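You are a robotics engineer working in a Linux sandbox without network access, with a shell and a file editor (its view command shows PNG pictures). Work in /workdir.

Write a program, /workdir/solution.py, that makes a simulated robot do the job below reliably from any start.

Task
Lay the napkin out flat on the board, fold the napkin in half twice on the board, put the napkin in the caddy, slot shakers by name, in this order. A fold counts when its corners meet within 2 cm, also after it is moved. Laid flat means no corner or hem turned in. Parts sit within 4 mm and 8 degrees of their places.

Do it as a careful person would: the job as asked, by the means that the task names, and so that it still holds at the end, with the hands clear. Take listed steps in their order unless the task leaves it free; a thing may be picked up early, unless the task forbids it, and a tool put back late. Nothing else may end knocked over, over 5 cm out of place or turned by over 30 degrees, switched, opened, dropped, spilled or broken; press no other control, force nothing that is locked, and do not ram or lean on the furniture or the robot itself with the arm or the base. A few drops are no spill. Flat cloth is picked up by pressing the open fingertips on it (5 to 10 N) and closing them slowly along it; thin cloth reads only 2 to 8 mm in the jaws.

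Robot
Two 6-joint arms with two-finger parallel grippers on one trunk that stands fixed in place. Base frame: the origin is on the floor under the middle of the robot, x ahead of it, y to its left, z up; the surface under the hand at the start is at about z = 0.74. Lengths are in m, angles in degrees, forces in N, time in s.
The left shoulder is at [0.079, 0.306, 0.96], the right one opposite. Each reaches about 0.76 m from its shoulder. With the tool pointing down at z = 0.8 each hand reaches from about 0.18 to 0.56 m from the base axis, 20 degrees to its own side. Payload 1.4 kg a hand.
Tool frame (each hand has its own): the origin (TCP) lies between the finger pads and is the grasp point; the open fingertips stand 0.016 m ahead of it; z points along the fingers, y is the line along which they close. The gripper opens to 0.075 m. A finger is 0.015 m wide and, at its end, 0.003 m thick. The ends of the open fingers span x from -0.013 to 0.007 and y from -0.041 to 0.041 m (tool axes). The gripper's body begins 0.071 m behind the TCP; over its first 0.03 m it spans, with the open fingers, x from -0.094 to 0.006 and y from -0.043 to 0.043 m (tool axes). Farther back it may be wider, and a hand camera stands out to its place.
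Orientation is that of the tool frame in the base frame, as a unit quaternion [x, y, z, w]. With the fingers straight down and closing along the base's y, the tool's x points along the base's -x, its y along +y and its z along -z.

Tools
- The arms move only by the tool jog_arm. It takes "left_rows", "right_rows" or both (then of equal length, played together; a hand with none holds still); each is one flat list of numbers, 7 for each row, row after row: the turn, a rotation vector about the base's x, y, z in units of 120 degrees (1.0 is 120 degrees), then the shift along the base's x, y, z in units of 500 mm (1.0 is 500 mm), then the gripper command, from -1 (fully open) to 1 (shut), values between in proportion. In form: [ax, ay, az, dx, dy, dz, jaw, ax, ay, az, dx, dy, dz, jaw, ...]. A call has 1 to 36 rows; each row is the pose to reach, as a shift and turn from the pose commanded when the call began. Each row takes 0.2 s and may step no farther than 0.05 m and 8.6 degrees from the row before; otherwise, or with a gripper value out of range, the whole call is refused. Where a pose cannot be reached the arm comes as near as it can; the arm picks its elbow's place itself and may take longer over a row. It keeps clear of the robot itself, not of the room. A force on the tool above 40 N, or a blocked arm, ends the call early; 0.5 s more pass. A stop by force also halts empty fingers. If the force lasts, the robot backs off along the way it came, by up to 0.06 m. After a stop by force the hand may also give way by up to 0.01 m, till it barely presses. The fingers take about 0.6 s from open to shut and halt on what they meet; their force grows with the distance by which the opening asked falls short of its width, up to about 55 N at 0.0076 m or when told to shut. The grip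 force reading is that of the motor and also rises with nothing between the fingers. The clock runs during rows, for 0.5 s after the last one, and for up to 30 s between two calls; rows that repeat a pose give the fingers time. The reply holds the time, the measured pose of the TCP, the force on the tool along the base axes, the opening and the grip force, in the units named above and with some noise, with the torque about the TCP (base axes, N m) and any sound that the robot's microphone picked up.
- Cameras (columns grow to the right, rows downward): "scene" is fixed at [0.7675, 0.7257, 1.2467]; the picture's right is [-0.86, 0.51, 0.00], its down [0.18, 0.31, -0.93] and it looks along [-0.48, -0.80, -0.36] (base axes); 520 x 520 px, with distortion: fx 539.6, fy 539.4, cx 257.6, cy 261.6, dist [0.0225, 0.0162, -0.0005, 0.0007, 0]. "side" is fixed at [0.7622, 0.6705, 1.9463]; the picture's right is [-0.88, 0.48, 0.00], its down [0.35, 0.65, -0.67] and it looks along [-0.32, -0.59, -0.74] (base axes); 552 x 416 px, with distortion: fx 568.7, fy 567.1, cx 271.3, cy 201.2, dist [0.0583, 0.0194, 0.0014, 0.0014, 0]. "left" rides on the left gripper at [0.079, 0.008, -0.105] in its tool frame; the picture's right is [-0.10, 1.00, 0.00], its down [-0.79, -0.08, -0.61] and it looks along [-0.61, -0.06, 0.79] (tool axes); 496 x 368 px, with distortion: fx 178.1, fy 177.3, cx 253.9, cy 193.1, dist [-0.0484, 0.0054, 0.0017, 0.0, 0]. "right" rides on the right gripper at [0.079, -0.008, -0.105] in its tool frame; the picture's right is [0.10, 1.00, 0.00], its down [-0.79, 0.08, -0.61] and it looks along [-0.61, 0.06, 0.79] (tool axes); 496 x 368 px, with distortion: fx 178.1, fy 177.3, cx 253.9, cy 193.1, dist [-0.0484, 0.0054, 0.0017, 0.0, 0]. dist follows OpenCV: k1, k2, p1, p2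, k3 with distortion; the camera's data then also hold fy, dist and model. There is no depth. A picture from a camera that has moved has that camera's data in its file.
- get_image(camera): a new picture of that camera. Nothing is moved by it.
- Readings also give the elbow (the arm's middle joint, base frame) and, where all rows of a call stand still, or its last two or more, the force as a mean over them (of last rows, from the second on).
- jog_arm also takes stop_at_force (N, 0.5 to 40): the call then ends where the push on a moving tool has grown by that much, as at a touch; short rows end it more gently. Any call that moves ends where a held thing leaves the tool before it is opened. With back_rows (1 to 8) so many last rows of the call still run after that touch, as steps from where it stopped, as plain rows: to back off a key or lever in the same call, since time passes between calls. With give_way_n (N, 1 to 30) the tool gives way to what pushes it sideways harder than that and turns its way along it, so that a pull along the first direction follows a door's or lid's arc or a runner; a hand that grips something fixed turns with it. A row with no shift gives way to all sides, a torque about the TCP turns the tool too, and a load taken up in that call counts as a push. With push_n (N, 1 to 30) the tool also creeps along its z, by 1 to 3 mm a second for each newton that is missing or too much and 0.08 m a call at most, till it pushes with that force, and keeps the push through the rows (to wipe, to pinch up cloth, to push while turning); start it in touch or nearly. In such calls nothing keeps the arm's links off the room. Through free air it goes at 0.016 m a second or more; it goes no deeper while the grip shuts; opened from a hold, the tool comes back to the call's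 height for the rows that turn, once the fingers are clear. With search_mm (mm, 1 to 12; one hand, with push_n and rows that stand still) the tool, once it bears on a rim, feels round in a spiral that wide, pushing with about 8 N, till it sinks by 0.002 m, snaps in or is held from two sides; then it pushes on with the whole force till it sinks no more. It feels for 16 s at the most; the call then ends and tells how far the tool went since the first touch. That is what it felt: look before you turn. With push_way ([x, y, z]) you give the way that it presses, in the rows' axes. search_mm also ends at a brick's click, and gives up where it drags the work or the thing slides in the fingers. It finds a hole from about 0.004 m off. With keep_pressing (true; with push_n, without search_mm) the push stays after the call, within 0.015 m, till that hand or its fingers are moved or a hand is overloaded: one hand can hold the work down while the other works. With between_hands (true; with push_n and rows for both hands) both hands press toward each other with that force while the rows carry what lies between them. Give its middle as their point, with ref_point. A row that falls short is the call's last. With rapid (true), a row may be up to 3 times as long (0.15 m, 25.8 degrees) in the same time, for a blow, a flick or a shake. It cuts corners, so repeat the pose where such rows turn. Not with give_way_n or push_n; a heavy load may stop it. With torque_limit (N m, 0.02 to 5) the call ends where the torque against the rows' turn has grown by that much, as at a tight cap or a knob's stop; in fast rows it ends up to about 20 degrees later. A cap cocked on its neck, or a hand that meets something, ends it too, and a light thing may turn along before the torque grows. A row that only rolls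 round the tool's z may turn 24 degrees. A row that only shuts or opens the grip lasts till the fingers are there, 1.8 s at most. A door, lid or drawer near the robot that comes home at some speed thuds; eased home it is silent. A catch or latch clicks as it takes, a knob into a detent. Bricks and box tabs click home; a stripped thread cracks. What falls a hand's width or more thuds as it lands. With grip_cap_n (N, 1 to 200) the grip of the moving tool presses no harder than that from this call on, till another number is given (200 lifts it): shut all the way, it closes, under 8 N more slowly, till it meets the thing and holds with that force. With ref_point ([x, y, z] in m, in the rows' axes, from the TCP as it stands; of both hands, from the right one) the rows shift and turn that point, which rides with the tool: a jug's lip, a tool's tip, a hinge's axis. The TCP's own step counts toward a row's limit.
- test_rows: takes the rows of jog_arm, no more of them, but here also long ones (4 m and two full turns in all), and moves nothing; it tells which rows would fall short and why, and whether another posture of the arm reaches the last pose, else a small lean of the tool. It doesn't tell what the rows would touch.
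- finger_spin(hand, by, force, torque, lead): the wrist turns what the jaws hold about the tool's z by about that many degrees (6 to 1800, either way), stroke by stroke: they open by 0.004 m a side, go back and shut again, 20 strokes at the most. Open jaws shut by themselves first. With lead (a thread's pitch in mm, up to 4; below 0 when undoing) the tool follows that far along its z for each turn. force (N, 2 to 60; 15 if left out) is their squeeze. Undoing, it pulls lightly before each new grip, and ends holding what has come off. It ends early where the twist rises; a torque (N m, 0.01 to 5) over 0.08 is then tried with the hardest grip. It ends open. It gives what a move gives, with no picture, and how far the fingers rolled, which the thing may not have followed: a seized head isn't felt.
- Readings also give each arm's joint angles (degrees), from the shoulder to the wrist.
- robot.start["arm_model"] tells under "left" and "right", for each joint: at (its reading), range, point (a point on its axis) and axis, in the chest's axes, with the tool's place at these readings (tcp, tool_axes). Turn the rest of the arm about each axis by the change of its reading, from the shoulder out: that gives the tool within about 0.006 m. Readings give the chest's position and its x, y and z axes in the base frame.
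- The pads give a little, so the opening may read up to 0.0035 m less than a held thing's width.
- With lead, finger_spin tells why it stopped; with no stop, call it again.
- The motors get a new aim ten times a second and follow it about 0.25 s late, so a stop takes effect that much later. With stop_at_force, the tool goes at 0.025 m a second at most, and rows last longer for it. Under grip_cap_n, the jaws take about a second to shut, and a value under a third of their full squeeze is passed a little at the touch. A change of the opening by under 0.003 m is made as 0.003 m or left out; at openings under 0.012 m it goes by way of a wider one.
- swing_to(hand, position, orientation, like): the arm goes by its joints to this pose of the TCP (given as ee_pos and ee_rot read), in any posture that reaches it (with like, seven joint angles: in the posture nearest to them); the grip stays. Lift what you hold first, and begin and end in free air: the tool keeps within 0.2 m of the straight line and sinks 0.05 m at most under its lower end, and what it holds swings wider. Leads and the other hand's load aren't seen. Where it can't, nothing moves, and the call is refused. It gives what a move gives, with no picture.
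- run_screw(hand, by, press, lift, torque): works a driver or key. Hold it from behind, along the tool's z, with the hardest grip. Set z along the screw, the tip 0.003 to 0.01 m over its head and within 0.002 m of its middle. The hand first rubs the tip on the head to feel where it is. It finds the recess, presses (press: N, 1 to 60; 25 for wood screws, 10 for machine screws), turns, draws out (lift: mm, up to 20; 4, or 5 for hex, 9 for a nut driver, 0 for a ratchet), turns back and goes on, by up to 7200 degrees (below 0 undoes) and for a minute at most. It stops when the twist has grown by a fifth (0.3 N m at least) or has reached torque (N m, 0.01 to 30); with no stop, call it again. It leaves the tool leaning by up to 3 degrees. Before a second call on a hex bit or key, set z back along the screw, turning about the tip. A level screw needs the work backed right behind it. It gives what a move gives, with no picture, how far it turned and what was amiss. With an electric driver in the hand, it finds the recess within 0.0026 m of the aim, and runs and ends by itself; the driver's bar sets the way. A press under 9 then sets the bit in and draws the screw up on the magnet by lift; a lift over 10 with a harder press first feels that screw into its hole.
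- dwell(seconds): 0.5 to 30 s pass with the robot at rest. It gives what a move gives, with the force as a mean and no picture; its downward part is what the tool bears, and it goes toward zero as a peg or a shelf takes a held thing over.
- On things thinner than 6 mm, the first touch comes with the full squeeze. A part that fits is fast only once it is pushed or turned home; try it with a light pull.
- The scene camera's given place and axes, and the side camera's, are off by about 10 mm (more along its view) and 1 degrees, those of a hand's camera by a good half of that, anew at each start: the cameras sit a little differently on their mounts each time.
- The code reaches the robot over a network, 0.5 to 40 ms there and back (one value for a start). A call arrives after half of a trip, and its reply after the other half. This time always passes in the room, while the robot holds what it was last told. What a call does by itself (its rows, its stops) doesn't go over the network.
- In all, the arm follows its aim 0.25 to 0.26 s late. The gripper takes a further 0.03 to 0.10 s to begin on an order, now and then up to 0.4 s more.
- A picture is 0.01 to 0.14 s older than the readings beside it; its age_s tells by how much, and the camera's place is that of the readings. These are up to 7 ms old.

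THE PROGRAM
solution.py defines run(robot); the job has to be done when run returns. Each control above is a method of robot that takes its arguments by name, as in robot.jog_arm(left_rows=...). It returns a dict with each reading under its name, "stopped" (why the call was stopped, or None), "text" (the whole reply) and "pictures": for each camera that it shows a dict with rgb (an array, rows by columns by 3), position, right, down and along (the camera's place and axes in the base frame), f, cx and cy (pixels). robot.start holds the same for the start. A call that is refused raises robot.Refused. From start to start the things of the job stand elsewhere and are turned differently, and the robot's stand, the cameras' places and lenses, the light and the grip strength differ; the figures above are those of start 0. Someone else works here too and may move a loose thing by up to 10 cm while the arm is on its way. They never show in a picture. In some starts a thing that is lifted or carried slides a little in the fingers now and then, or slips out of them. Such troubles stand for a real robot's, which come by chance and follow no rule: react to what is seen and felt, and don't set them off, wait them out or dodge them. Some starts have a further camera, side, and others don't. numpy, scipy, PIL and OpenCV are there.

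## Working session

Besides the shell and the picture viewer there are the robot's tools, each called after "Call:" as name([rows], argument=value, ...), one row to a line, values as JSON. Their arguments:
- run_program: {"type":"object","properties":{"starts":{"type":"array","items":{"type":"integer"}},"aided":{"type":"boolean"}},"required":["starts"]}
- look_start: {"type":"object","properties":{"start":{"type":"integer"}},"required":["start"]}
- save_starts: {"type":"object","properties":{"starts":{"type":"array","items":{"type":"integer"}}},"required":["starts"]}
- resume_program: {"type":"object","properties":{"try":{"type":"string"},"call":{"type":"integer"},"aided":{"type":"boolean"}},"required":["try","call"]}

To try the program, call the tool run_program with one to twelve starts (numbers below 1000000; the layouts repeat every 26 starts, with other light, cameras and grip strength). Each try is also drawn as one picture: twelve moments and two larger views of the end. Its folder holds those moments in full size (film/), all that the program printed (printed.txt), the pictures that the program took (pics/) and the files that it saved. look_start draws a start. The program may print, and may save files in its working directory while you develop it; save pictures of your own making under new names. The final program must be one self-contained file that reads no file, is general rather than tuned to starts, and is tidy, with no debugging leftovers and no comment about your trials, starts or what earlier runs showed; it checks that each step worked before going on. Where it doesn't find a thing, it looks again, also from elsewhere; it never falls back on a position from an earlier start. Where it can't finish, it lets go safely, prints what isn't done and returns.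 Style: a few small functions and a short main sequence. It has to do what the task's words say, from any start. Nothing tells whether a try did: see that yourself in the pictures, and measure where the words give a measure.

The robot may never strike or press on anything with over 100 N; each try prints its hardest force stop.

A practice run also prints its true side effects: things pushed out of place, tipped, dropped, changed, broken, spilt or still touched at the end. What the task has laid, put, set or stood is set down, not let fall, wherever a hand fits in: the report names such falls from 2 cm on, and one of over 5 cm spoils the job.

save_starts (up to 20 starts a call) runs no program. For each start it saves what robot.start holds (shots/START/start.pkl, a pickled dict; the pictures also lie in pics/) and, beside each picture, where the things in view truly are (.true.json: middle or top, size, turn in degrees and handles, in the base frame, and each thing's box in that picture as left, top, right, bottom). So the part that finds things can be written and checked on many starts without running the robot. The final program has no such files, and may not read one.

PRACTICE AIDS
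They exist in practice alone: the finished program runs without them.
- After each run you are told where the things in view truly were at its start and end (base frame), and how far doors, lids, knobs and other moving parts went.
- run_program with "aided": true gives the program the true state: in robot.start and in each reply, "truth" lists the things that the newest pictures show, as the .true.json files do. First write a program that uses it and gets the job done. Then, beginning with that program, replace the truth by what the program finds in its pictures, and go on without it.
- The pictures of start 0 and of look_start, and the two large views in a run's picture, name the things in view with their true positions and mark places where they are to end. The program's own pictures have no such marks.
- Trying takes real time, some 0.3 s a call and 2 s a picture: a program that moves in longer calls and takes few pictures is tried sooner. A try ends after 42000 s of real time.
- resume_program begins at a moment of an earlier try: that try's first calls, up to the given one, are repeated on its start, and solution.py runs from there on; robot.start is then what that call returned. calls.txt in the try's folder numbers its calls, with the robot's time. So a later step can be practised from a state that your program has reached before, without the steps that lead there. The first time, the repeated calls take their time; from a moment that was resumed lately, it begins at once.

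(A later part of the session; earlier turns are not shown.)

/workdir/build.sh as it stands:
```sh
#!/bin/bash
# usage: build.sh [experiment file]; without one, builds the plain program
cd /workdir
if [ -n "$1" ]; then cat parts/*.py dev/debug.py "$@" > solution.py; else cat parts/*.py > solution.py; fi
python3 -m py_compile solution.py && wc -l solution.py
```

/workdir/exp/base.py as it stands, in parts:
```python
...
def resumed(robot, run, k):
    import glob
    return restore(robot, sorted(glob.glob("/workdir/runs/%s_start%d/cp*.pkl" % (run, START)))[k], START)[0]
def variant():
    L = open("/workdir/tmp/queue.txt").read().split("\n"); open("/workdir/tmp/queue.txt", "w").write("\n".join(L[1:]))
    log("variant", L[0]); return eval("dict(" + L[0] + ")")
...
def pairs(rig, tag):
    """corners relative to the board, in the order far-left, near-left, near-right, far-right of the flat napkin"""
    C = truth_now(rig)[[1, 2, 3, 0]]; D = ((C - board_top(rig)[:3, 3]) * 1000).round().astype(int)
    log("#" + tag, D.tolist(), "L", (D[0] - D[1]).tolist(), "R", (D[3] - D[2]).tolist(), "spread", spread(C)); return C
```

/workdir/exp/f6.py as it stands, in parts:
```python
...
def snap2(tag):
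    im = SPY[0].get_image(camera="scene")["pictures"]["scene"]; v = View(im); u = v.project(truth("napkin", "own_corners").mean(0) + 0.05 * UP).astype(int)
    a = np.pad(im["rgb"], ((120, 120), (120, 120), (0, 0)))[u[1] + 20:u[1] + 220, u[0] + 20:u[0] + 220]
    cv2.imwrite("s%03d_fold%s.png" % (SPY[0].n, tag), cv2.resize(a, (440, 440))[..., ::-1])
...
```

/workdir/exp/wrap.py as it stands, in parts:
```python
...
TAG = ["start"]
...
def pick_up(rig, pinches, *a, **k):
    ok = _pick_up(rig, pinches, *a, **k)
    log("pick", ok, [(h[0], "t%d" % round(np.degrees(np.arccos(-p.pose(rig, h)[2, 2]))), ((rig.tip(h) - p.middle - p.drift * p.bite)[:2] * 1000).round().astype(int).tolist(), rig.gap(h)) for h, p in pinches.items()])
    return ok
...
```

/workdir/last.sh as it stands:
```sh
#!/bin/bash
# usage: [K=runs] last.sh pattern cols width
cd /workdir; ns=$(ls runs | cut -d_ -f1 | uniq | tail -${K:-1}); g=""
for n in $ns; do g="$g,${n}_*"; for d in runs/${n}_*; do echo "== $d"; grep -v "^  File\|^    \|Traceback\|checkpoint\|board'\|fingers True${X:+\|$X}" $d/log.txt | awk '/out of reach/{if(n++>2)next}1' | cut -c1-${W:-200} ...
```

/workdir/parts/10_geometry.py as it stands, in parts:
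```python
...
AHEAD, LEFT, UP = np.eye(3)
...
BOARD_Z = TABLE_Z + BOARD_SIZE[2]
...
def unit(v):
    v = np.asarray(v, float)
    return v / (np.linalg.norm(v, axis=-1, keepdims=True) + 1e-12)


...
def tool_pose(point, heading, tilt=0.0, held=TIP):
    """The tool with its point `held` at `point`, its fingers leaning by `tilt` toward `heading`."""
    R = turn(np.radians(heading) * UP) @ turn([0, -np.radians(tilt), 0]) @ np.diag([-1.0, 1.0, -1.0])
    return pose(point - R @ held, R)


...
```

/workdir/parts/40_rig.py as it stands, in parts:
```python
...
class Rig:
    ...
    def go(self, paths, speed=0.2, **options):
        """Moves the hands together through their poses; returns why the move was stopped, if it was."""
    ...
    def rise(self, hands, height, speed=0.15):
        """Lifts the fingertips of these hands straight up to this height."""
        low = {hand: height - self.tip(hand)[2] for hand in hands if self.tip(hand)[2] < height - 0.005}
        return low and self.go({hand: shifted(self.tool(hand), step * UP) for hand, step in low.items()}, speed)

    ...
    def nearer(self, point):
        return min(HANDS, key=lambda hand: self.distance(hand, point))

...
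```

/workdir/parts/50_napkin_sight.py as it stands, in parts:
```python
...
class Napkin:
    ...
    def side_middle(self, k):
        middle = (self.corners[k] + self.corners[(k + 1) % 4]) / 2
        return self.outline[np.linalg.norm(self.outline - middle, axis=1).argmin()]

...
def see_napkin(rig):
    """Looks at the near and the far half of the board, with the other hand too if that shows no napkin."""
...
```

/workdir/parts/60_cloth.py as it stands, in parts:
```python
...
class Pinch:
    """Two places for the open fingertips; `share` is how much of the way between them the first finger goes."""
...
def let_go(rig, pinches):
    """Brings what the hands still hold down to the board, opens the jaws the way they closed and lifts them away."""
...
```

```bash
cd /workdir && K=3 W=170 X='@\|variant' ./last.sh 's*fold*' 6 280
```

```text
== runs/075_start9
[13 236s] pick True [('l', 't0', [0, 0], 0.0024), ('r', 't0', [-3, -1], 0.0021)]
[15 238s] #hang [[8, 124, 37], [-9, 141, 35], [-2, -169, 12], [7, -178, 25]] L [17, -17, 2] R [9, -9, 13] spread 319
[23 258s] #strip [[37, 168, 1], [26, 177, 2], [62, -139, 1], [53, -153, 1]] L [11, -9, -1] R [-9, -14, 0] spread 331
[29 274s] pick True [('l', 't0', [0, -1], 0.0021)]
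[31 276s] #hang2 [[56, 23, 39], [38, 19, 15], [56, 9, 15], [87, 5, 47]] L [18, 4, 24] R [31, -4, 32] spread 60
[41 291s] #square [[47, 84, 2], [30, 100, 8], [50, 92, 1], [81, 62, 1]] L [17, -16, -6] R [31, -30, 0] spread 63
== runs/076_start14
[13 238s] STOPPED stopped in row 12 (right hand): the held thing left the tool; the commanded pose is now the measured one
[15 241s] pick True [('l', 't0', [-1, 5], 0.002), ('r', 't3', [-1, 1], 0.0017)]
[17 243s] #hang [[12, 143, 32], [9, 143, 32], [-11, -158, 28], [23, -175, 23]] L [3, 0, 0] R [34, -17, -5] spread 318
[25 258s] #strip [[81, 133, 2], [81, 132, 1], [94, -184, 1], [104, -187, 1]] L [0, 1, 1] R [10, -3, 0] spread 320
[34 276s] pick True [('l', 't0', [3, -2], 0.0027)]
[36 278s] #hang2 [[73, -4, 20], [66, -10, 8], [83, -22, 7], [91, -25, 18]] L [7, 6, 12] R [8, -3, 11] spread 30
[46 293s] #square [[70, 55, 4], [60, 64, 1], [75, 60, 1], [90, 44, 1]] L [10, -9, 3] R [15, -16, 0] spread 36
== runs/077_start11
[14 184s] pick True [('l', 't9', [5, -3], 0.0019), ('r', 't0', [3, -3], 0.0019)]
[16 187s] #hang [[26, 169, 23], [1, 175, 22], [-16, -133, 33], [-12, -145, 25]] L [25, -6, 1] R [4, -12, -8] spread 320
[24 201s] #strip [[-3, 121, 1], [-16, 129, 1], [-35, -187, 1], [-19, -197, 2]] L [13, -8, 0] R [16, -10, 1] spread 326
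[31 219s] pick True [('r', 't0', [1, -1], 0.0019)]
[33 222s] #hang2 [[5, -8, 49], [10, -19, 21], [15, -41, 51], [31, -55, 56]] L [-5, 11, 28] R [16, -14, 5] spread 54
[42 240s] #square [[-4, 35, 3], [6, 58, 2], [9, 25, 1], [39, -3, 1]] L [-10, -23, 1] R [30, -28, 0] spread 69
```

View /workdir/tmp/m.png

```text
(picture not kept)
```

```bash
cd /workdir && cat > exp/f7.py <<'E'
def experiment(robot):
    v = variant(); rig = resumed(robot, v["run"], 1); TAG[0] = "x"
    n = see_napkin(rig); TAG[0] = "fold2"
    l, r = n.side_middle(0), n.side_middle(2); along = unit(l - r); out = np.cross(along, UP)
    mid = n.side_middle(3) - v["inset"] * out; bite = v.get("bite", 0.056)
    hand = rig.nearer(mid); p = Pinch(mid - bite / 2 * along, mid + bite / 2 * along, 0)
    if pick_up(rig, {hand: p}):
        H = v.get("H", 0.17)
        rig.rise([hand], BOARD_Z + H, 0.08); pairs(rig, "hang2"); snap2("hang2")
        path = [(0.0, 0.135), (-0.08, 0.08), (-0.145, 0.025), (-0.17, 0.01)]
        rig.go({hand: [tool_pose(mid + (s + v.get("s0", 0.09)) * along + z * UP, p.heading) for s, z in [(0.02, H)] + path]}, 0.08)
    let_go(rig, {hand: p}); see_napkin(rig); pairs(rig, "square")
E
./build.sh exp/base.py exp/wrap.py exp/f6.py exp/f7.py
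cat > tmp/queue.txt <<'E'
run="076",inset=0.016,H=0.2
run="076",inset=0.041
run="076",inset=0.067
E
ls runs/076*/cp*; sed -n '199,202p' runs/076*/calls.txt
```

```text
1111 solution.py
runs/076_start14/cp004.pkl
runs/076_start14/cp024.pkl
runs/076_start14/cp045.pkl
199 258.1 s get_image
200 258.5 s get_image
201 260.1 s jog_arm
202 260.1 s get_image
```

Call:
resume_program(try="076_start14", call=200, aided=true)

```text
start 14: the program ran to its end; ended at 297 s after 24 calls; force stops 0; side effects: none; picture: runs/078_start14/film.png
truly, at the start (base frame, m): napkin middle [0.396, 0.222, 0.775], its own corners [[0.543, 0.162, 0.776], [0.494, 0.35, 0.763], [0.271, 0.222, 0.763], [0.297, 0.1, 0.763]], 44% lying open; board top [0.402, 0.197, 0.762], turned -89.0 degrees; caddy top [0.353, -0.17, 0.746], turned -90.0 degrees; cheese shaker middle [0.458, 0.458, 0.788], turned -66.0 degrees; chili shaker middle [0.266, 0.518, 0.788], turned 17.0 degrees; basil shaker middle [0.473, 0.543, 0.788], turned -91.0 degrees; garlic shaker middle [0.326, 0.467, 0.788], turned -91.0 degrees; fennel shaker middle [0.408, 0.574, 0.788], turned -41.0 degrees; caddy middle [0.389, -0.17, 0.755], turned -90.0 degrees; board middle [0.402, 0.197, 0.751], turned -89.0 degrees; shaker stand middle [0.397, 0.505, 0.753], turned -91.0 degrees
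truly, at the end (base frame, m): napkin middle [0.456, 0.168, 0.776], its own corners [[0.515, 0.155, 0.763], [0.541, 0.212, 0.799], [0.522, 0.235, 0.782], [0.496, 0.164, 0.762]], 20% lying open; board top [0.402, 0.197, 0.762], turned -89.0 degrees; caddy top [0.353, -0.17, 0.746], turned -90.0 degrees; cheese shaker middle [0.458, 0.458, 0.788], turned -66.0 degrees; chili shaker middle [0.266, 0.518, 0.788], turned 17.0 degrees; basil shaker middle [0.473, 0.543, 0.788], turned -91.0 degrees; garlic shaker middle [0.326, 0.467, 0.788], turned -91.0 degrees; fennel shaker middle [0.408, 0.574, 0.788], turned -41.0 degrees; board middle [0.402, 0.197, 0.751], turned -89.0 degrees; shaker stand middle [0.397, 0.505, 0.753], turned -91.0 degrees; caddy middle [0.389, -0.17, 0.755], turned -90.0 degrees
```

Call:
resume_program(try="076_start14", call=200, aided=true)

```text
start 14: the program ran to its end; ended at 302 s after 25 calls; force stops 0; side effects: none; picture: runs/079_start14/film.png
truly, at the start (base frame, m): napkin middle [0.396, 0.222, 0.775], its own corners [[0.543, 0.162, 0.776], [0.494, 0.35, 0.763], [0.271, 0.222, 0.763], [0.297, 0.1, 0.763]], 44% lying open; board top [0.402, 0.197, 0.762], turned -89.0 degrees; caddy top [0.353, -0.17, 0.746], turned -90.0 degrees; cheese shaker middle [0.458, 0.458, 0.788], turned -66.0 degrees; chili shaker middle [0.266, 0.518, 0.788], turned 17.0 degrees; basil shaker middle [0.473, 0.543, 0.788], turned -91.0 degrees; garlic shaker middle [0.326, 0.467, 0.788], turned -91.0 degrees; fennel shaker middle [0.408, 0.574, 0.788], turned -41.0 degrees; caddy middle [0.389, -0.17, 0.755], turned -90.0 degrees; board middle [0.402, 0.197, 0.751], turned -89.0 degrees; shaker stand middle [0.397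, 0.505, 0.753], turned -91.0 degrees
truly, at the end (base frame, m): napkin middle [0.44, 0.152, 0.771], its own corners [[0.544, 0.195, 0.763], [0.501, 0.231, 0.765], [0.51, 0.243, 0.763], [0.521, 0.206, 0.763]], 27% lying open; board top [0.402, 0.197, 0.762], turned -89.0 degrees; caddy top [0.353, -0.17, 0.746], turned -90.0 degrees; cheese shaker middle [0.458, 0.458, 0.788], turned -66.0 degrees; chili shaker middle [0.266, 0.518, 0.788], turned 17.0 degrees; basil shaker middle [0.473, 0.543, 0.788], turned -91.0 degrees; garlic shaker middle [0.326, 0.467, 0.788], turned -91.0 degrees; fennel shaker middle [0.408, 0.574, 0.788], turned -41.0 degrees; board middle [0.402, 0.197, 0.751], turned -89.0 degrees; shaker stand middle [0.397, 0.505, 0.753], turned -91.0 degrees; caddy middle [0.389, -0.17, 0.755], turned -90.0 degrees
```

Call:
resume_program(try="076_start14", call=200, aided=true)

```text
start 14: the program ran to its end; ended at 297 s after 25 calls; force stops 0; side effects: none; picture: runs/080_start14/film.png
truly, at the start (base frame, m): napkin middle [0.396, 0.222, 0.775], its own corners [[0.543, 0.162, 0.776], [0.494, 0.35, 0.763], [0.271, 0.222, 0.763], [0.297, 0.1, 0.763]], 44% lying open; board top [0.402, 0.197, 0.762], turned -89.0 degrees; caddy top [0.353, -0.17, 0.746], turned -90.0 degrees; cheese shaker middle [0.458, 0.458, 0.788], turned -66.0 degrees; chili shaker middle [0.266, 0.518, 0.788], turned 17.0 degrees; basil shaker middle [0.473, 0.543, 0.788], turned -91.0 degrees; garlic shaker middle [0.326, 0.467, 0.788], turned -91.0 degrees; fennel shaker middle [0.408, 0.574, 0.788], turned -41.0 degrees; caddy middle [0.389, -0.17, 0.755], turned -90.0 degrees; board middle [0.402, 0.197, 0.751], turned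 -89.0 degrees; shaker stand middle [0.397, 0.505, 0.753], turned -91.0 degrees
truly, at the end (base frame, m): napkin middle [0.419, 0.145, 0.766], its own corners [[0.513, 0.206, 0.763], [0.481, 0.224, 0.77], [0.475, 0.247, 0.765], [0.493, 0.216, 0.763]], 29% lying open; board top [0.402, 0.197, 0.762], turned -89.0 degrees; caddy top [0.353, -0.17, 0.746], turned -90.0 degrees; cheese shaker middle [0.458, 0.458, 0.788], turned -66.0 degrees; chili shaker middle [0.266, 0.518, 0.788], turned 17.0 degrees; basil shaker middle [0.473, 0.543, 0.788], turned -91.0 degrees; garlic shaker middle [0.326, 0.467, 0.788], turned -91.0 degrees; fennel shaker middle [0.408, 0.574, 0.788], turned -41.0 degrees; board middle [0.402, 0.197, 0.751], turned -89.0 degrees; shaker stand middle [0.397, 0.505, 0.753], turned -91.0 degrees; caddy middle [0.389, -0.17, 0.755], turned -90.0 degrees
```

```bash
cd /workdir && K=3 W=170 X='@' ./last.sh 's*fold*' 6 280
```

```text
== runs/078_start14
[0 0s] variant run="076",inset=0.016,H=0.2
[13 274s] pick True [('l', 't0', [0, -5], 0.002)]
[15 277s] #hang2 [[107, 20, 52], [110, -3, 33], [111, -16, 61], [130, -20, 66]] L [-3, 23, 19] R [19, -4, 5] spread 47
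[24 296s] #square [[139, 15, 37], [120, 38, 20], [94, -33, 0], [113, -42, 1]] L [19, -23, 17] R [19, -9, 1] spread 82
== runs/079_start14
[0 0s] variant run="076",inset=0.041
[13 280s] pick True [('l', 't0', [3, -5], 0.0024)]
[15 282s] #hang2 [[62, 35, 31], [110, -1, 7], [103, -32, 24], [122, -41, 28]] L [-48, 36, 24] R [19, -9, 4] spread 96
[25 301s] #square [[99, 34, 3], [108, 46, 1], [119, 9, 1], [142, -2, 1]] L [-9, -12, 2] R [23, -11, 0] spread 58
== runs/080_start14
[0 0s] variant run="076",inset=0.067
[13 274s] pick True [('l', 't0', [2, -4], 0.0024)]
[15 277s] #hang2 [[74, -13, 18], [80, -26, 2], [96, -37, 27], [109, -32, 30]] L [-6, 13, 16] R [13, 5, 3] spread 41
[25 296s] #square [[79, 27, 8], [73, 50, 3], [91, 19, 1], [111, 9, 1]] L [6, -23, 5] R [20, -10, 0] spread 55
```

View /workdir/tmp/m.png

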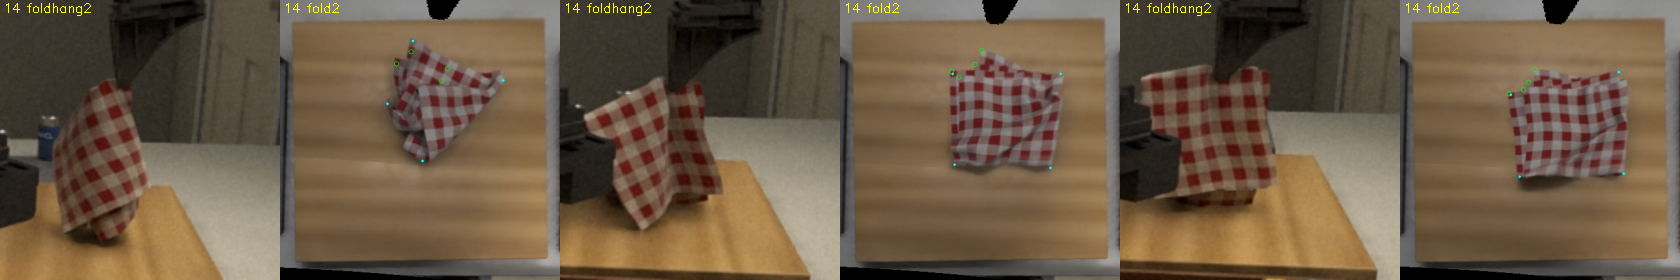

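```bash
cd /workdir; ls; ls parts exp dev tmp | head -100; wc -l parts/*; cat build.sh last.sh
```

```text
__pycache__
build.sh
dev
exp
last.sh
parts
pics
runs
shots
show.py
solution.py
start0
tmp
dev:
__pycache__
cam.py
debug.py
edg.py
kin.py
mot.py

exp:
base.py
cloth.py
common.py
e1.py
e10.py
e11.py
e12.py
e13.py
e14.py
e15.py
e16.py
e17.py
e18.py
e19.py
e2.py
e20.py
e21.py
e3.py
e4.py
e5.py
e6.py
e7.py
e8.py
e9.py
f1.py
f2.py
f3.py
f4.py
f5.py
f6.py
f7.py
p1.py
p2.py
q1.py
wrap.py

parts:
10_geometry.py
20_view.py
30_world.py
40_rig.py
50_napkin_sight.py
60_cloth.py

tmp:
60_cloth_shake.py
calls.py
coll.pkl
crop.py
ds.py
fits.pkl
load.py
m.png
m1.png
m2.png
m3.png
mont.py
pin.py
queue.txt
summ.py
t1.py
t10.py
t11.py
t12.py
t2.py
t20.py
t21.py
t22.py
t3.py
t4.py
t5.py
t6.py
t7.py
t8.py
t9.py
u1.py
u2.py
  138 parts/10_geometry.py
  213 parts/20_view.py
   96 parts/30_world.py
  220 parts/40_rig.py
   98 parts/50_napkin_sight.py
  189 parts/60_cloth.py
  954 total
#!/bin/bash
# usage: build.sh [experiment file]; without one, builds the plain program
cd /workdir
if [ -n "$1" ]; then cat parts/*.py dev/debug.py "$@" > solution.py; else cat parts/*.py > solution.py; fi
python3 -m py_compile solution.py && wc -l solution.py
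#!/bin/bash
# usage: [K=runs] last.sh pattern cols width
cd /workdir; ns=$(ls runs | cut -d_ -f1 | uniq | tail -${K:-1}); g=""
for n in $ns; do g="$g,${n}_*"; for d in runs/${n}_*; do echo "== $d"; grep -v "^  File\|^    \|Traceback\|checkpoint\|board'\|fingers True${X:+\|$X}" $d/log.txt | awk '/out of reach/{if(n++>2)next}1' | cut -c1-${W:-200} | tail -${N:-40}; done; done; [ -n "$1" ] && python3 tmp/crop.py "${g:1}" "$1" ${2:-5} ${3:-360}
```

```bash
cd /workdir; cat parts/10_geometry.py parts/20_view.py
```

```text
"""Lay a napkin flat, fold it twice, put it in the caddy and slot the shakers by name."""
import cv2
import numpy as np
from scipy import ndimage
from scipy.spatial.transform import Rotation

HANDS = ("left", "right")
AHEAD, LEFT, UP = np.eye(3)
TABLE_Z = 0.74
BOARD_SIZE = np.array([0.38, 0.40, 0.022])
CADDY_SIZE = np.array([0.33, 0.26, 0.03])
COMPARTMENT_MIDDLE = np.array([-0.036, 0.0, 0.006])
NAPKIN_SIDE = 0.318
CORNER_SIGNS = np.array([[1, 1, 0], [-1, 1, 0], [-1, -1, 0], [1, -1, 0]])      # anticlockwise from the far left
BOARD_Z = TABLE_Z + BOARD_SIZE[2]
CLEAR_Z = 0.88                                     # fingertips at this height pass over everything
PLATFORM_EDGE = np.array([0.165, 0.0, 0.875])      # the upper front edge of the robot's own platform
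FULL_OPENING = 0.075
TIP = np.array([0.0, 0.0, 0.016])                  # between the fingertips, in tool axes
FINGER_POINT = np.array([0.004, 0.039, 0.016])     # the point of an open finger that its camera sees
CAMERA_PLACE = np.array([0.079, 0.0, -0.105])


class Unfinished(Exception):
    """A step could not be done."""


# ---------------------------------------------------------------- geometry

def unit(v):
    v = np.asarray(v, float)
    return v / (np.linalg.norm(v, axis=-1, keepdims=True) + 1e-12)


def at_height(xy, z):
    return np.array([xy[0], xy[1], z])


def turn(rotvec):
    return cv2.Rodrigues(np.asarray(rotvec, float))[0]


def rotvec_of(R):
    return Rotation.from_matrix(R).as_rotvec()


def direction(degrees):
    return np.array([np.cos(np.radians(degrees)), np.sin(np.radians(degrees)), 0.0])


def heading_of(v):
    return np.degrees(np.arctan2(v[1], v[0]))


def wrap(degrees, period=360):
    return (degrees + period / 2) % period - period / 2


def pose(position, R=None):
    T = np.eye(4)
    T[:3, 3] = position
    if R is not None:
        T[:3, :3] = R
    return T


def apply(T, points):
    return np.asarray(points, float) @ T[:3, :3].T + T[:3, 3]


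def shifted(T, step):
    return pose(T[:3, 3] + step, T[:3, :3])


def nudged(T, twist):
    return pose(T[:3, 3] + twist[:3], turn(twist[3:]) @ T[:3, :3])


def leaned(T, rotvec):
    """The tool turned about its fingertips."""
    R = turn(rotvec) @ T[:3, :3]
    return pose(apply(T, TIP) - R @ TIP, R)


def tool_pose(point, heading, tilt=0.0, held=TIP):
    """The tool with its point `held` at `point`, its fingers leaning by `tilt` toward `heading`."""
    R = turn(np.radians(heading) * UP) @ turn([0, -np.radians(tilt), 0]) @ np.diag([-1.0, 1.0, -1.0])
    return pose(point - R @ held, R)


class Arm:
    """The kinematics of one arm, with the errors by which it differs from its readings."""

    JOINTS = [0, 1, 3, 4, 5, 6]
    # Spread of: joint offsets, sag of three joints, shift and lean of the base, shift and turn of the camera.
    ERROR_SPREAD = np.r_[np.radians([1, 1, 1, 2, 2, 2.5]), [0.02, 0.02, 0.05], [0.006] * 3, [0.008, 0.015],
                         [0.006, 0.006, 0.015], [0.012] * 3]

    def __init__(self, model, chest):
        self.home = np.radians(model["at"])[self.JOINTS]
        self.limits = np.radians(model["range"])[self.JOINTS]
        self.limits[2, 0] = np.radians(33)          # a straighter elbow makes the arm unsteady
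        self.points = np.array(model["point"])[self.JOINTS] + chest
        self.axes = unit(np.array(model["axis"])[self.JOINTS])
        self.tool = pose(np.add(model["tcp"], chest), Rotation.from_matrix(np.transpose(model["tool_axes"])).as_matrix())
        self.base = self.points[0]

    def chain(self, q):
        T, points, axes = np.eye(4), [], []
        for point, axis, angle in zip(self.points, self.axes, q - self.home):
            points.append(apply(T, point))
            axes.append(T[:3, :3] @ axis)
            R = turn(axis * angle)
            T = T @ pose(point - R @ point, R)
        return T @ self.tool, np.array(points), np.array(axes)

    def correction(self, q, errors):
        """The transform from the tool's pose as read to its true pose."""
        read, points, axes = self.chain(q)
        lever = ((points[5] + 0.05 * read[:3, 2] - points[1:4]) * np.cross(axes[1:4], UP)).sum(1)
        true = self.chain(q + errors[:6] + np.r_[0, errors[6:9] * lever, 0, 0])[0]
        R = turn([errors[12], errors[13], 0])
        return pose(self.base - R @ self.base + errors[9:12], R) @ true @ np.linalg.inv(read)

    def solve(self, target, margin=0.03):
        """Joint angles for a pose, and by how far (m) they miss it."""
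        offset = target[:3, 3] - self.base
        q = np.array([np.arctan2(offset[1], offset[0]) * self.axes[0, 2], 0.4, 1.4, 1.0, 1.57, 0.0])
        for _ in range(30):
            T, points, axes = self.chain(q)
            error = np.r_[target[:3, 3] - T[:3, 3], 0.2 * rotvec_of(target[:3, :3] @ T[:3, :3].T)]
            jacobian = np.vstack([np.cross(axes, T[:3, 3] - points).T, 0.2 * axes.T])
            step = np.linalg.solve(jacobian.T @ jacobian + 2e-4 * np.eye(6), jacobian.T @ error)
            moved = np.clip(q + step * min(1, 0.6 / (np.abs(step).max() + 1e-9)), *(self.limits + [margin, -margin]).T)
            if np.abs(moved - q).max() < 1e-3:
                break
            q = moved
        return q, np.linalg.norm(error)


# ---------------------------------------------------------------- pictures

def sample(image, uv):
    uv = np.asarray(uv, np.float32)
    flat = uv if uv.ndim == 3 else uv.reshape(-1, 1, 2)
    values = cv2.remap(image, flat, None, cv2.INTER_LINEAR, borderMode=cv2.BORDER_CONSTANT)
    return values.reshape(uv.shape[:-1] + image.shape[2:])


def tones(rgb):
    """Brightness, and the logs of red over green and of green over blue."""
    logs = np.log(np.maximum(rgb, 0) + 4)
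    return rgb.max(-1), logs[..., 0] - logs[..., 1], logs[..., 1] - logs[..., 2]


def is_board(rgb):
    value, red, yellow = tones(rgb)
    return (value > 45) & (yellow > 0.14) & (red > 0.06) & (red < 0.08 + 0.75 * yellow)


def is_caddy(rgb):
    value, red, yellow = tones(rgb)
    return (value > 15) & (red > 0.15) & (yellow > 0.04) & (red > 0.08 + 0.75 * yellow)


def is_check(rgb):
    """The red and pink squares of the napkin."""
    value, red, yellow = tones(rgb)
    return (value > 30) & (red > 0.22) & (yellow < 0.04 + 0.1 * red)


def is_table(rgb):
    value, red, yellow = tones(rgb)
    return (value > 55) & (np.abs(red) < 0.11) & (np.abs(yellow) < 0.14)


class View:
    """A picture and the pose of the camera that took it."""

    def __init__(self, picture):
        self.rgb = picture["rgb"].astype(np.float32)
        self.focal = np.array([picture["f"], picture.get("fy", picture["f"])])
        self.centre = np.array([picture["cx"], picture["cy"]])
        self.dist = np.array(picture.get("dist", np.zeros(5)), float)
        axes = np.transpose([picture["right"], picture["down"], picture["along"]])
        self.pose = pose(picture["position"], Rotation.from_matrix(axes).as_matrix())
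        self.free = np.ones(self.rgb.shape[:2], np.float32)

    @property
    def place(self):
        return self.pose[:3, 3]

    def project(self, points, T=None):
        T = self.pose if T is None else T
        local = (np.asarray(points) - T[:3, 3]) @ T[:3, :3]
        x, y = np.moveaxis(local[..., :2] / np.maximum(local[..., 2:], 1e-3), -1, 0)
        k1, k2, p1, p2, k3 = self.dist
        r = np.minimum(x * x + y * y, 5)
        scale = 1 + r * (k1 + r * (k2 + r * k3))
        bent = [x * scale + 2 * p1 * x * y + p2 * (r + 2 * x * x), y * scale + p1 * (r + 2 * y * y) + 2 * p2 * x * y]
        return np.stack(bent, -1) * self.focal + self.centre

    def rays(self, uv):
        flat = ((np.asarray(uv, float) - self.centre) / self.focal).reshape(-1, 1, 2)
        flat = cv2.undistortPointsIter(flat, np.eye(3), self.dist, None, None, (3, 30, 1e-9)).reshape(-1, 2)
        return np.c_[flat, np.ones(len(flat))] @ self.pose[:3, :3].T

    def on_plane(self, uv, z):
        rays = self.rays(uv)
        return self.place + rays * ((z - self.place[2]) / rays[:, 2:])

    def colours(self, points):
        """The colour at each point, and whether the point is in free view."""
        uv = self.project(points)
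        return sample(self.rgb, uv), (sample(self.free, uv) > 0.99) & self.faces(points)

    def faces(self, points):
        """Whether the points lie in front of the camera and clear of the robot's platform."""
        rays = np.asarray(points) - self.place
        passing = self.place[0] + rays[..., 0] * np.clip((PLATFORM_EDGE[2] - self.place[2]) / rays[..., 2], 0, 1)
        return (rays @ self.pose[:3, 2] > 0.03) & (passing > PLATFORM_EDGE[0])

    def hide(self, points, margin=3):
        """Marks the hull of these points as covered."""
        hull = cv2.convexHull(np.clip(self.project(points), -2000, 2000).astype(np.int32))
        cv2.fillConvexPoly(self.free, hull, 0)
        cv2.polylines(self.free, [hull], True, 0, 2 * margin)

    def hide_gripper(self, tool, opening, margin=3):
        for side in (-1, 1):
            inner = opening / 2
            tip = [[x, side * (inner + y), 0.016] for x in (-0.013, 0.006) for y in (0, 0.003)]
            root = [[x, side * (inner + y), -0.071] for x in (-0.094, 0.006) for y in (0, 0.024)]
            self.hide(apply(tool, tip + root), margin)
        body = [[x, y, z] for x in (-0.094, 0.006) for y in (-0.05, 0.05) for z in (-0.066, -0.13)]
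        self.hide(apply(tool, body), margin)


class Grid:
    """A level raster on which pictures are laid out as seen from above; rows run along x, columns along y."""

    def __init__(self, middle, size, step):
        self.step = step
        self.origin = np.asarray(middle[:2]) - np.asarray(size[:2]) / 2
        self.shape = tuple(np.round(np.asarray(size[:2]) / step).astype(int) + 1)
        self.xy = self.place(np.stack(np.indices(self.shape), -1))

    def place(self, cell):
        return self.origin + np.asarray(cell) * self.step

    def cell(self, xy):
        return (np.asarray(xy)[..., :2] - self.origin) / self.step

    def picture(self, view, z):
        return view.colours(np.dstack([self.xy, np.full(self.shape, z)]))

    def peak(self, score):
        return self.place(np.unravel_index(np.argmax(score), self.shape))


def white_of(view):
    """The colour cast of a camera, taken from the pale table top."""
    rgb, seen = Grid((0.5, 0), (0.5, 1.6), 0.01).picture(view, TABLE_Z)
    value, red, yellow = tones(rgb)
    rgb = rgb[seen & (value < 250) & (np.abs(red - 0.05) < 0.2) & (np.abs(yellow - 0.08) < 0.25)]
    if len(rgb) < 20:
        return np.ones(3, np.float32)
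    rgb = rgb[rgb[:, 1] >= np.percentile(rgb[:, 1], 60)]
    return np.median(rgb / rgb[:, 1:2], axis=0).astype(np.float32)


def find_checks(views):
    """The rough middle of the napkin: the place where red and white squares lie thickest together."""
    grid, score = Grid((0.45, 0), (0.8, 1.6), 0.004), 0
    for view in views:
        rgb, seen = grid.picture(view, BOARD_Z + 0.01)
        red, white = (ndimage.uniform_filter(1.0 * (seen & test(rgb)), 8) for test in (is_check, is_table))
        score = score + ndimage.gaussian_filter(red * white, 14)
    return grid.peak(score) if score.max() > 0.02 else None


def find_rectangle(views, belongs, size, near, within):
    """The rough middle of a rectangle of this size and colour that has bare table around it."""
    grid = Grid(near, size[:2] + 2 * within + 0.06, 0.005)
    inside, around = np.zeros(grid.shape), np.zeros(grid.shape)
    for view in views:
        rgb, seen = grid.picture(view, BOARD_Z)
        cloth = ndimage.uniform_filter(1.0 * is_check(rgb), 9) * (belongs is is_board) > 0.1
        thing, table = belongs(rgb) | cloth, is_table(rgb) & ~cloth
        inside += seen * (1.0 * thing - table)
        around += seen * (1.0 * table - thing)

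    def total(image, extra):
        window = np.round((size[:2] + extra) / grid.step).astype(int)
        return ndimage.uniform_filter(image, window, mode="constant") * window.prod()

    score = total(inside, 0) + 2 * (total(around, 0.06) - total(around, 0))
    score[np.linalg.norm(grid.xy - near, axis=-1) > within] = 0
    return grid.peak(score) if score.max() > 0.2 * size[:2].prod() / grid.step ** 2 else None


def box_outline(size, eye, count=36):
    """Points on the outline of a box as seen from `eye`, with their outward and lengthwise directions."""
    rows = []
    for axis, sign in ((0, 1), (0, -1), (1, 1), (1, -1)):
        out, along = sign * np.eye(3)[axis], np.eye(3)[1 - axis]
        middle = out * size[axis] / 2
        middle = middle + UP * (0 if (eye - middle) @ out > 0 else size[2])
        rows += [(middle + s * size[1 - axis] * along, out, along) for s in np.linspace(-0.47, 0.47, count)]
    return np.moveaxis(np.array(rows), 1, 0)


def find_edges(view, points, outward, along, belongs, reach):
    """Seeks the step from a thing's colour to the table's across each outline point."""
    uv = view.project(points)
    tangent = unit(view.project(points + 1e-3 * along) - uv)
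    normal = tangent[:, ::-1] * [-1, 1]
    normal *= np.sign(((view.project(points + 1e-3 * outward) - uv) * normal).sum(1))[:, None]
    steps = np.arange(-reach - 4, reach + 4.1, 0.5)
    line = uv[:, None] + steps[:, None] * normal[:, None]
    rgb = sum(sample(view.rgb, line + k * tangent[:, None]) for k in (-1.5, 0, 1.5)) / 3
    free = sample(view.free, line) > 0.99
    signal = rgb @ ([1, 1, -2] if belongs is is_board else [0, -1, 0])
    drop = -ndimage.gaussian_filter1d(signal, 1.8, axis=1, order=1)
    fits = np.roll(belongs(rgb) & free, 5, 1) & np.roll(is_table(rgb) & free, -5, 1)
    fits &= (drop > 1.5) & (drop >= np.roll(drop, 1, 1)) & (drop >= np.roll(drop, -1, 1))
    fits[:, :8] = fits[:, -8:] = False
    found = fits.any(1) & view.faces(points + 0.005 * outward)
    best = np.where(fits, drop, 0).argmax(1)[found]
    before, peak, after = (drop[found, best + k] for k in (-1, 0, 1))
    offset = steps[best] + 0.25 * (before - after) / (before - 2 * peak + after - 1e-9)
    return found, uv[found] + offset[:, None] * normal[found], normal[found]


def find_fingertip(brightness, near):
    """The point of the dark finger that stands near this pixel."""
    left, top = np.round(near).astype(int) - [30, 28]
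    patch = cv2.GaussianBlur(brightness, (0, 0), 0.6)[top:top + 70, left:left + 60]
    patch = cv2.resize(patch, None, fx=4, fy=4, interpolation=cv2.INTER_CUBIC)
    dark, behind = np.percentile(patch, 4), np.median(patch[:110])
    for _ in range(2):
        labels, count = ndimage.label(patch < (dark + behind) / 2)
        feet = np.bincount(labels[-1], minlength=count + 1)[1:]
        if not feet.any():
            return None
        rows, columns = np.nonzero(labels == 1 + feet.argmax())
        row, column = rows.min(), columns[rows < rows.min() + 8].mean()
        if row < 16 or not 12 < column < 228:
            return None
        behind = np.median(patch[row - 14:row - 8, int(column) - 12:int(column) + 12])
    return np.array([left + column / 4 - 0.375, top + row / 4 - 0.5]) if behind > dark + 40 else None
```

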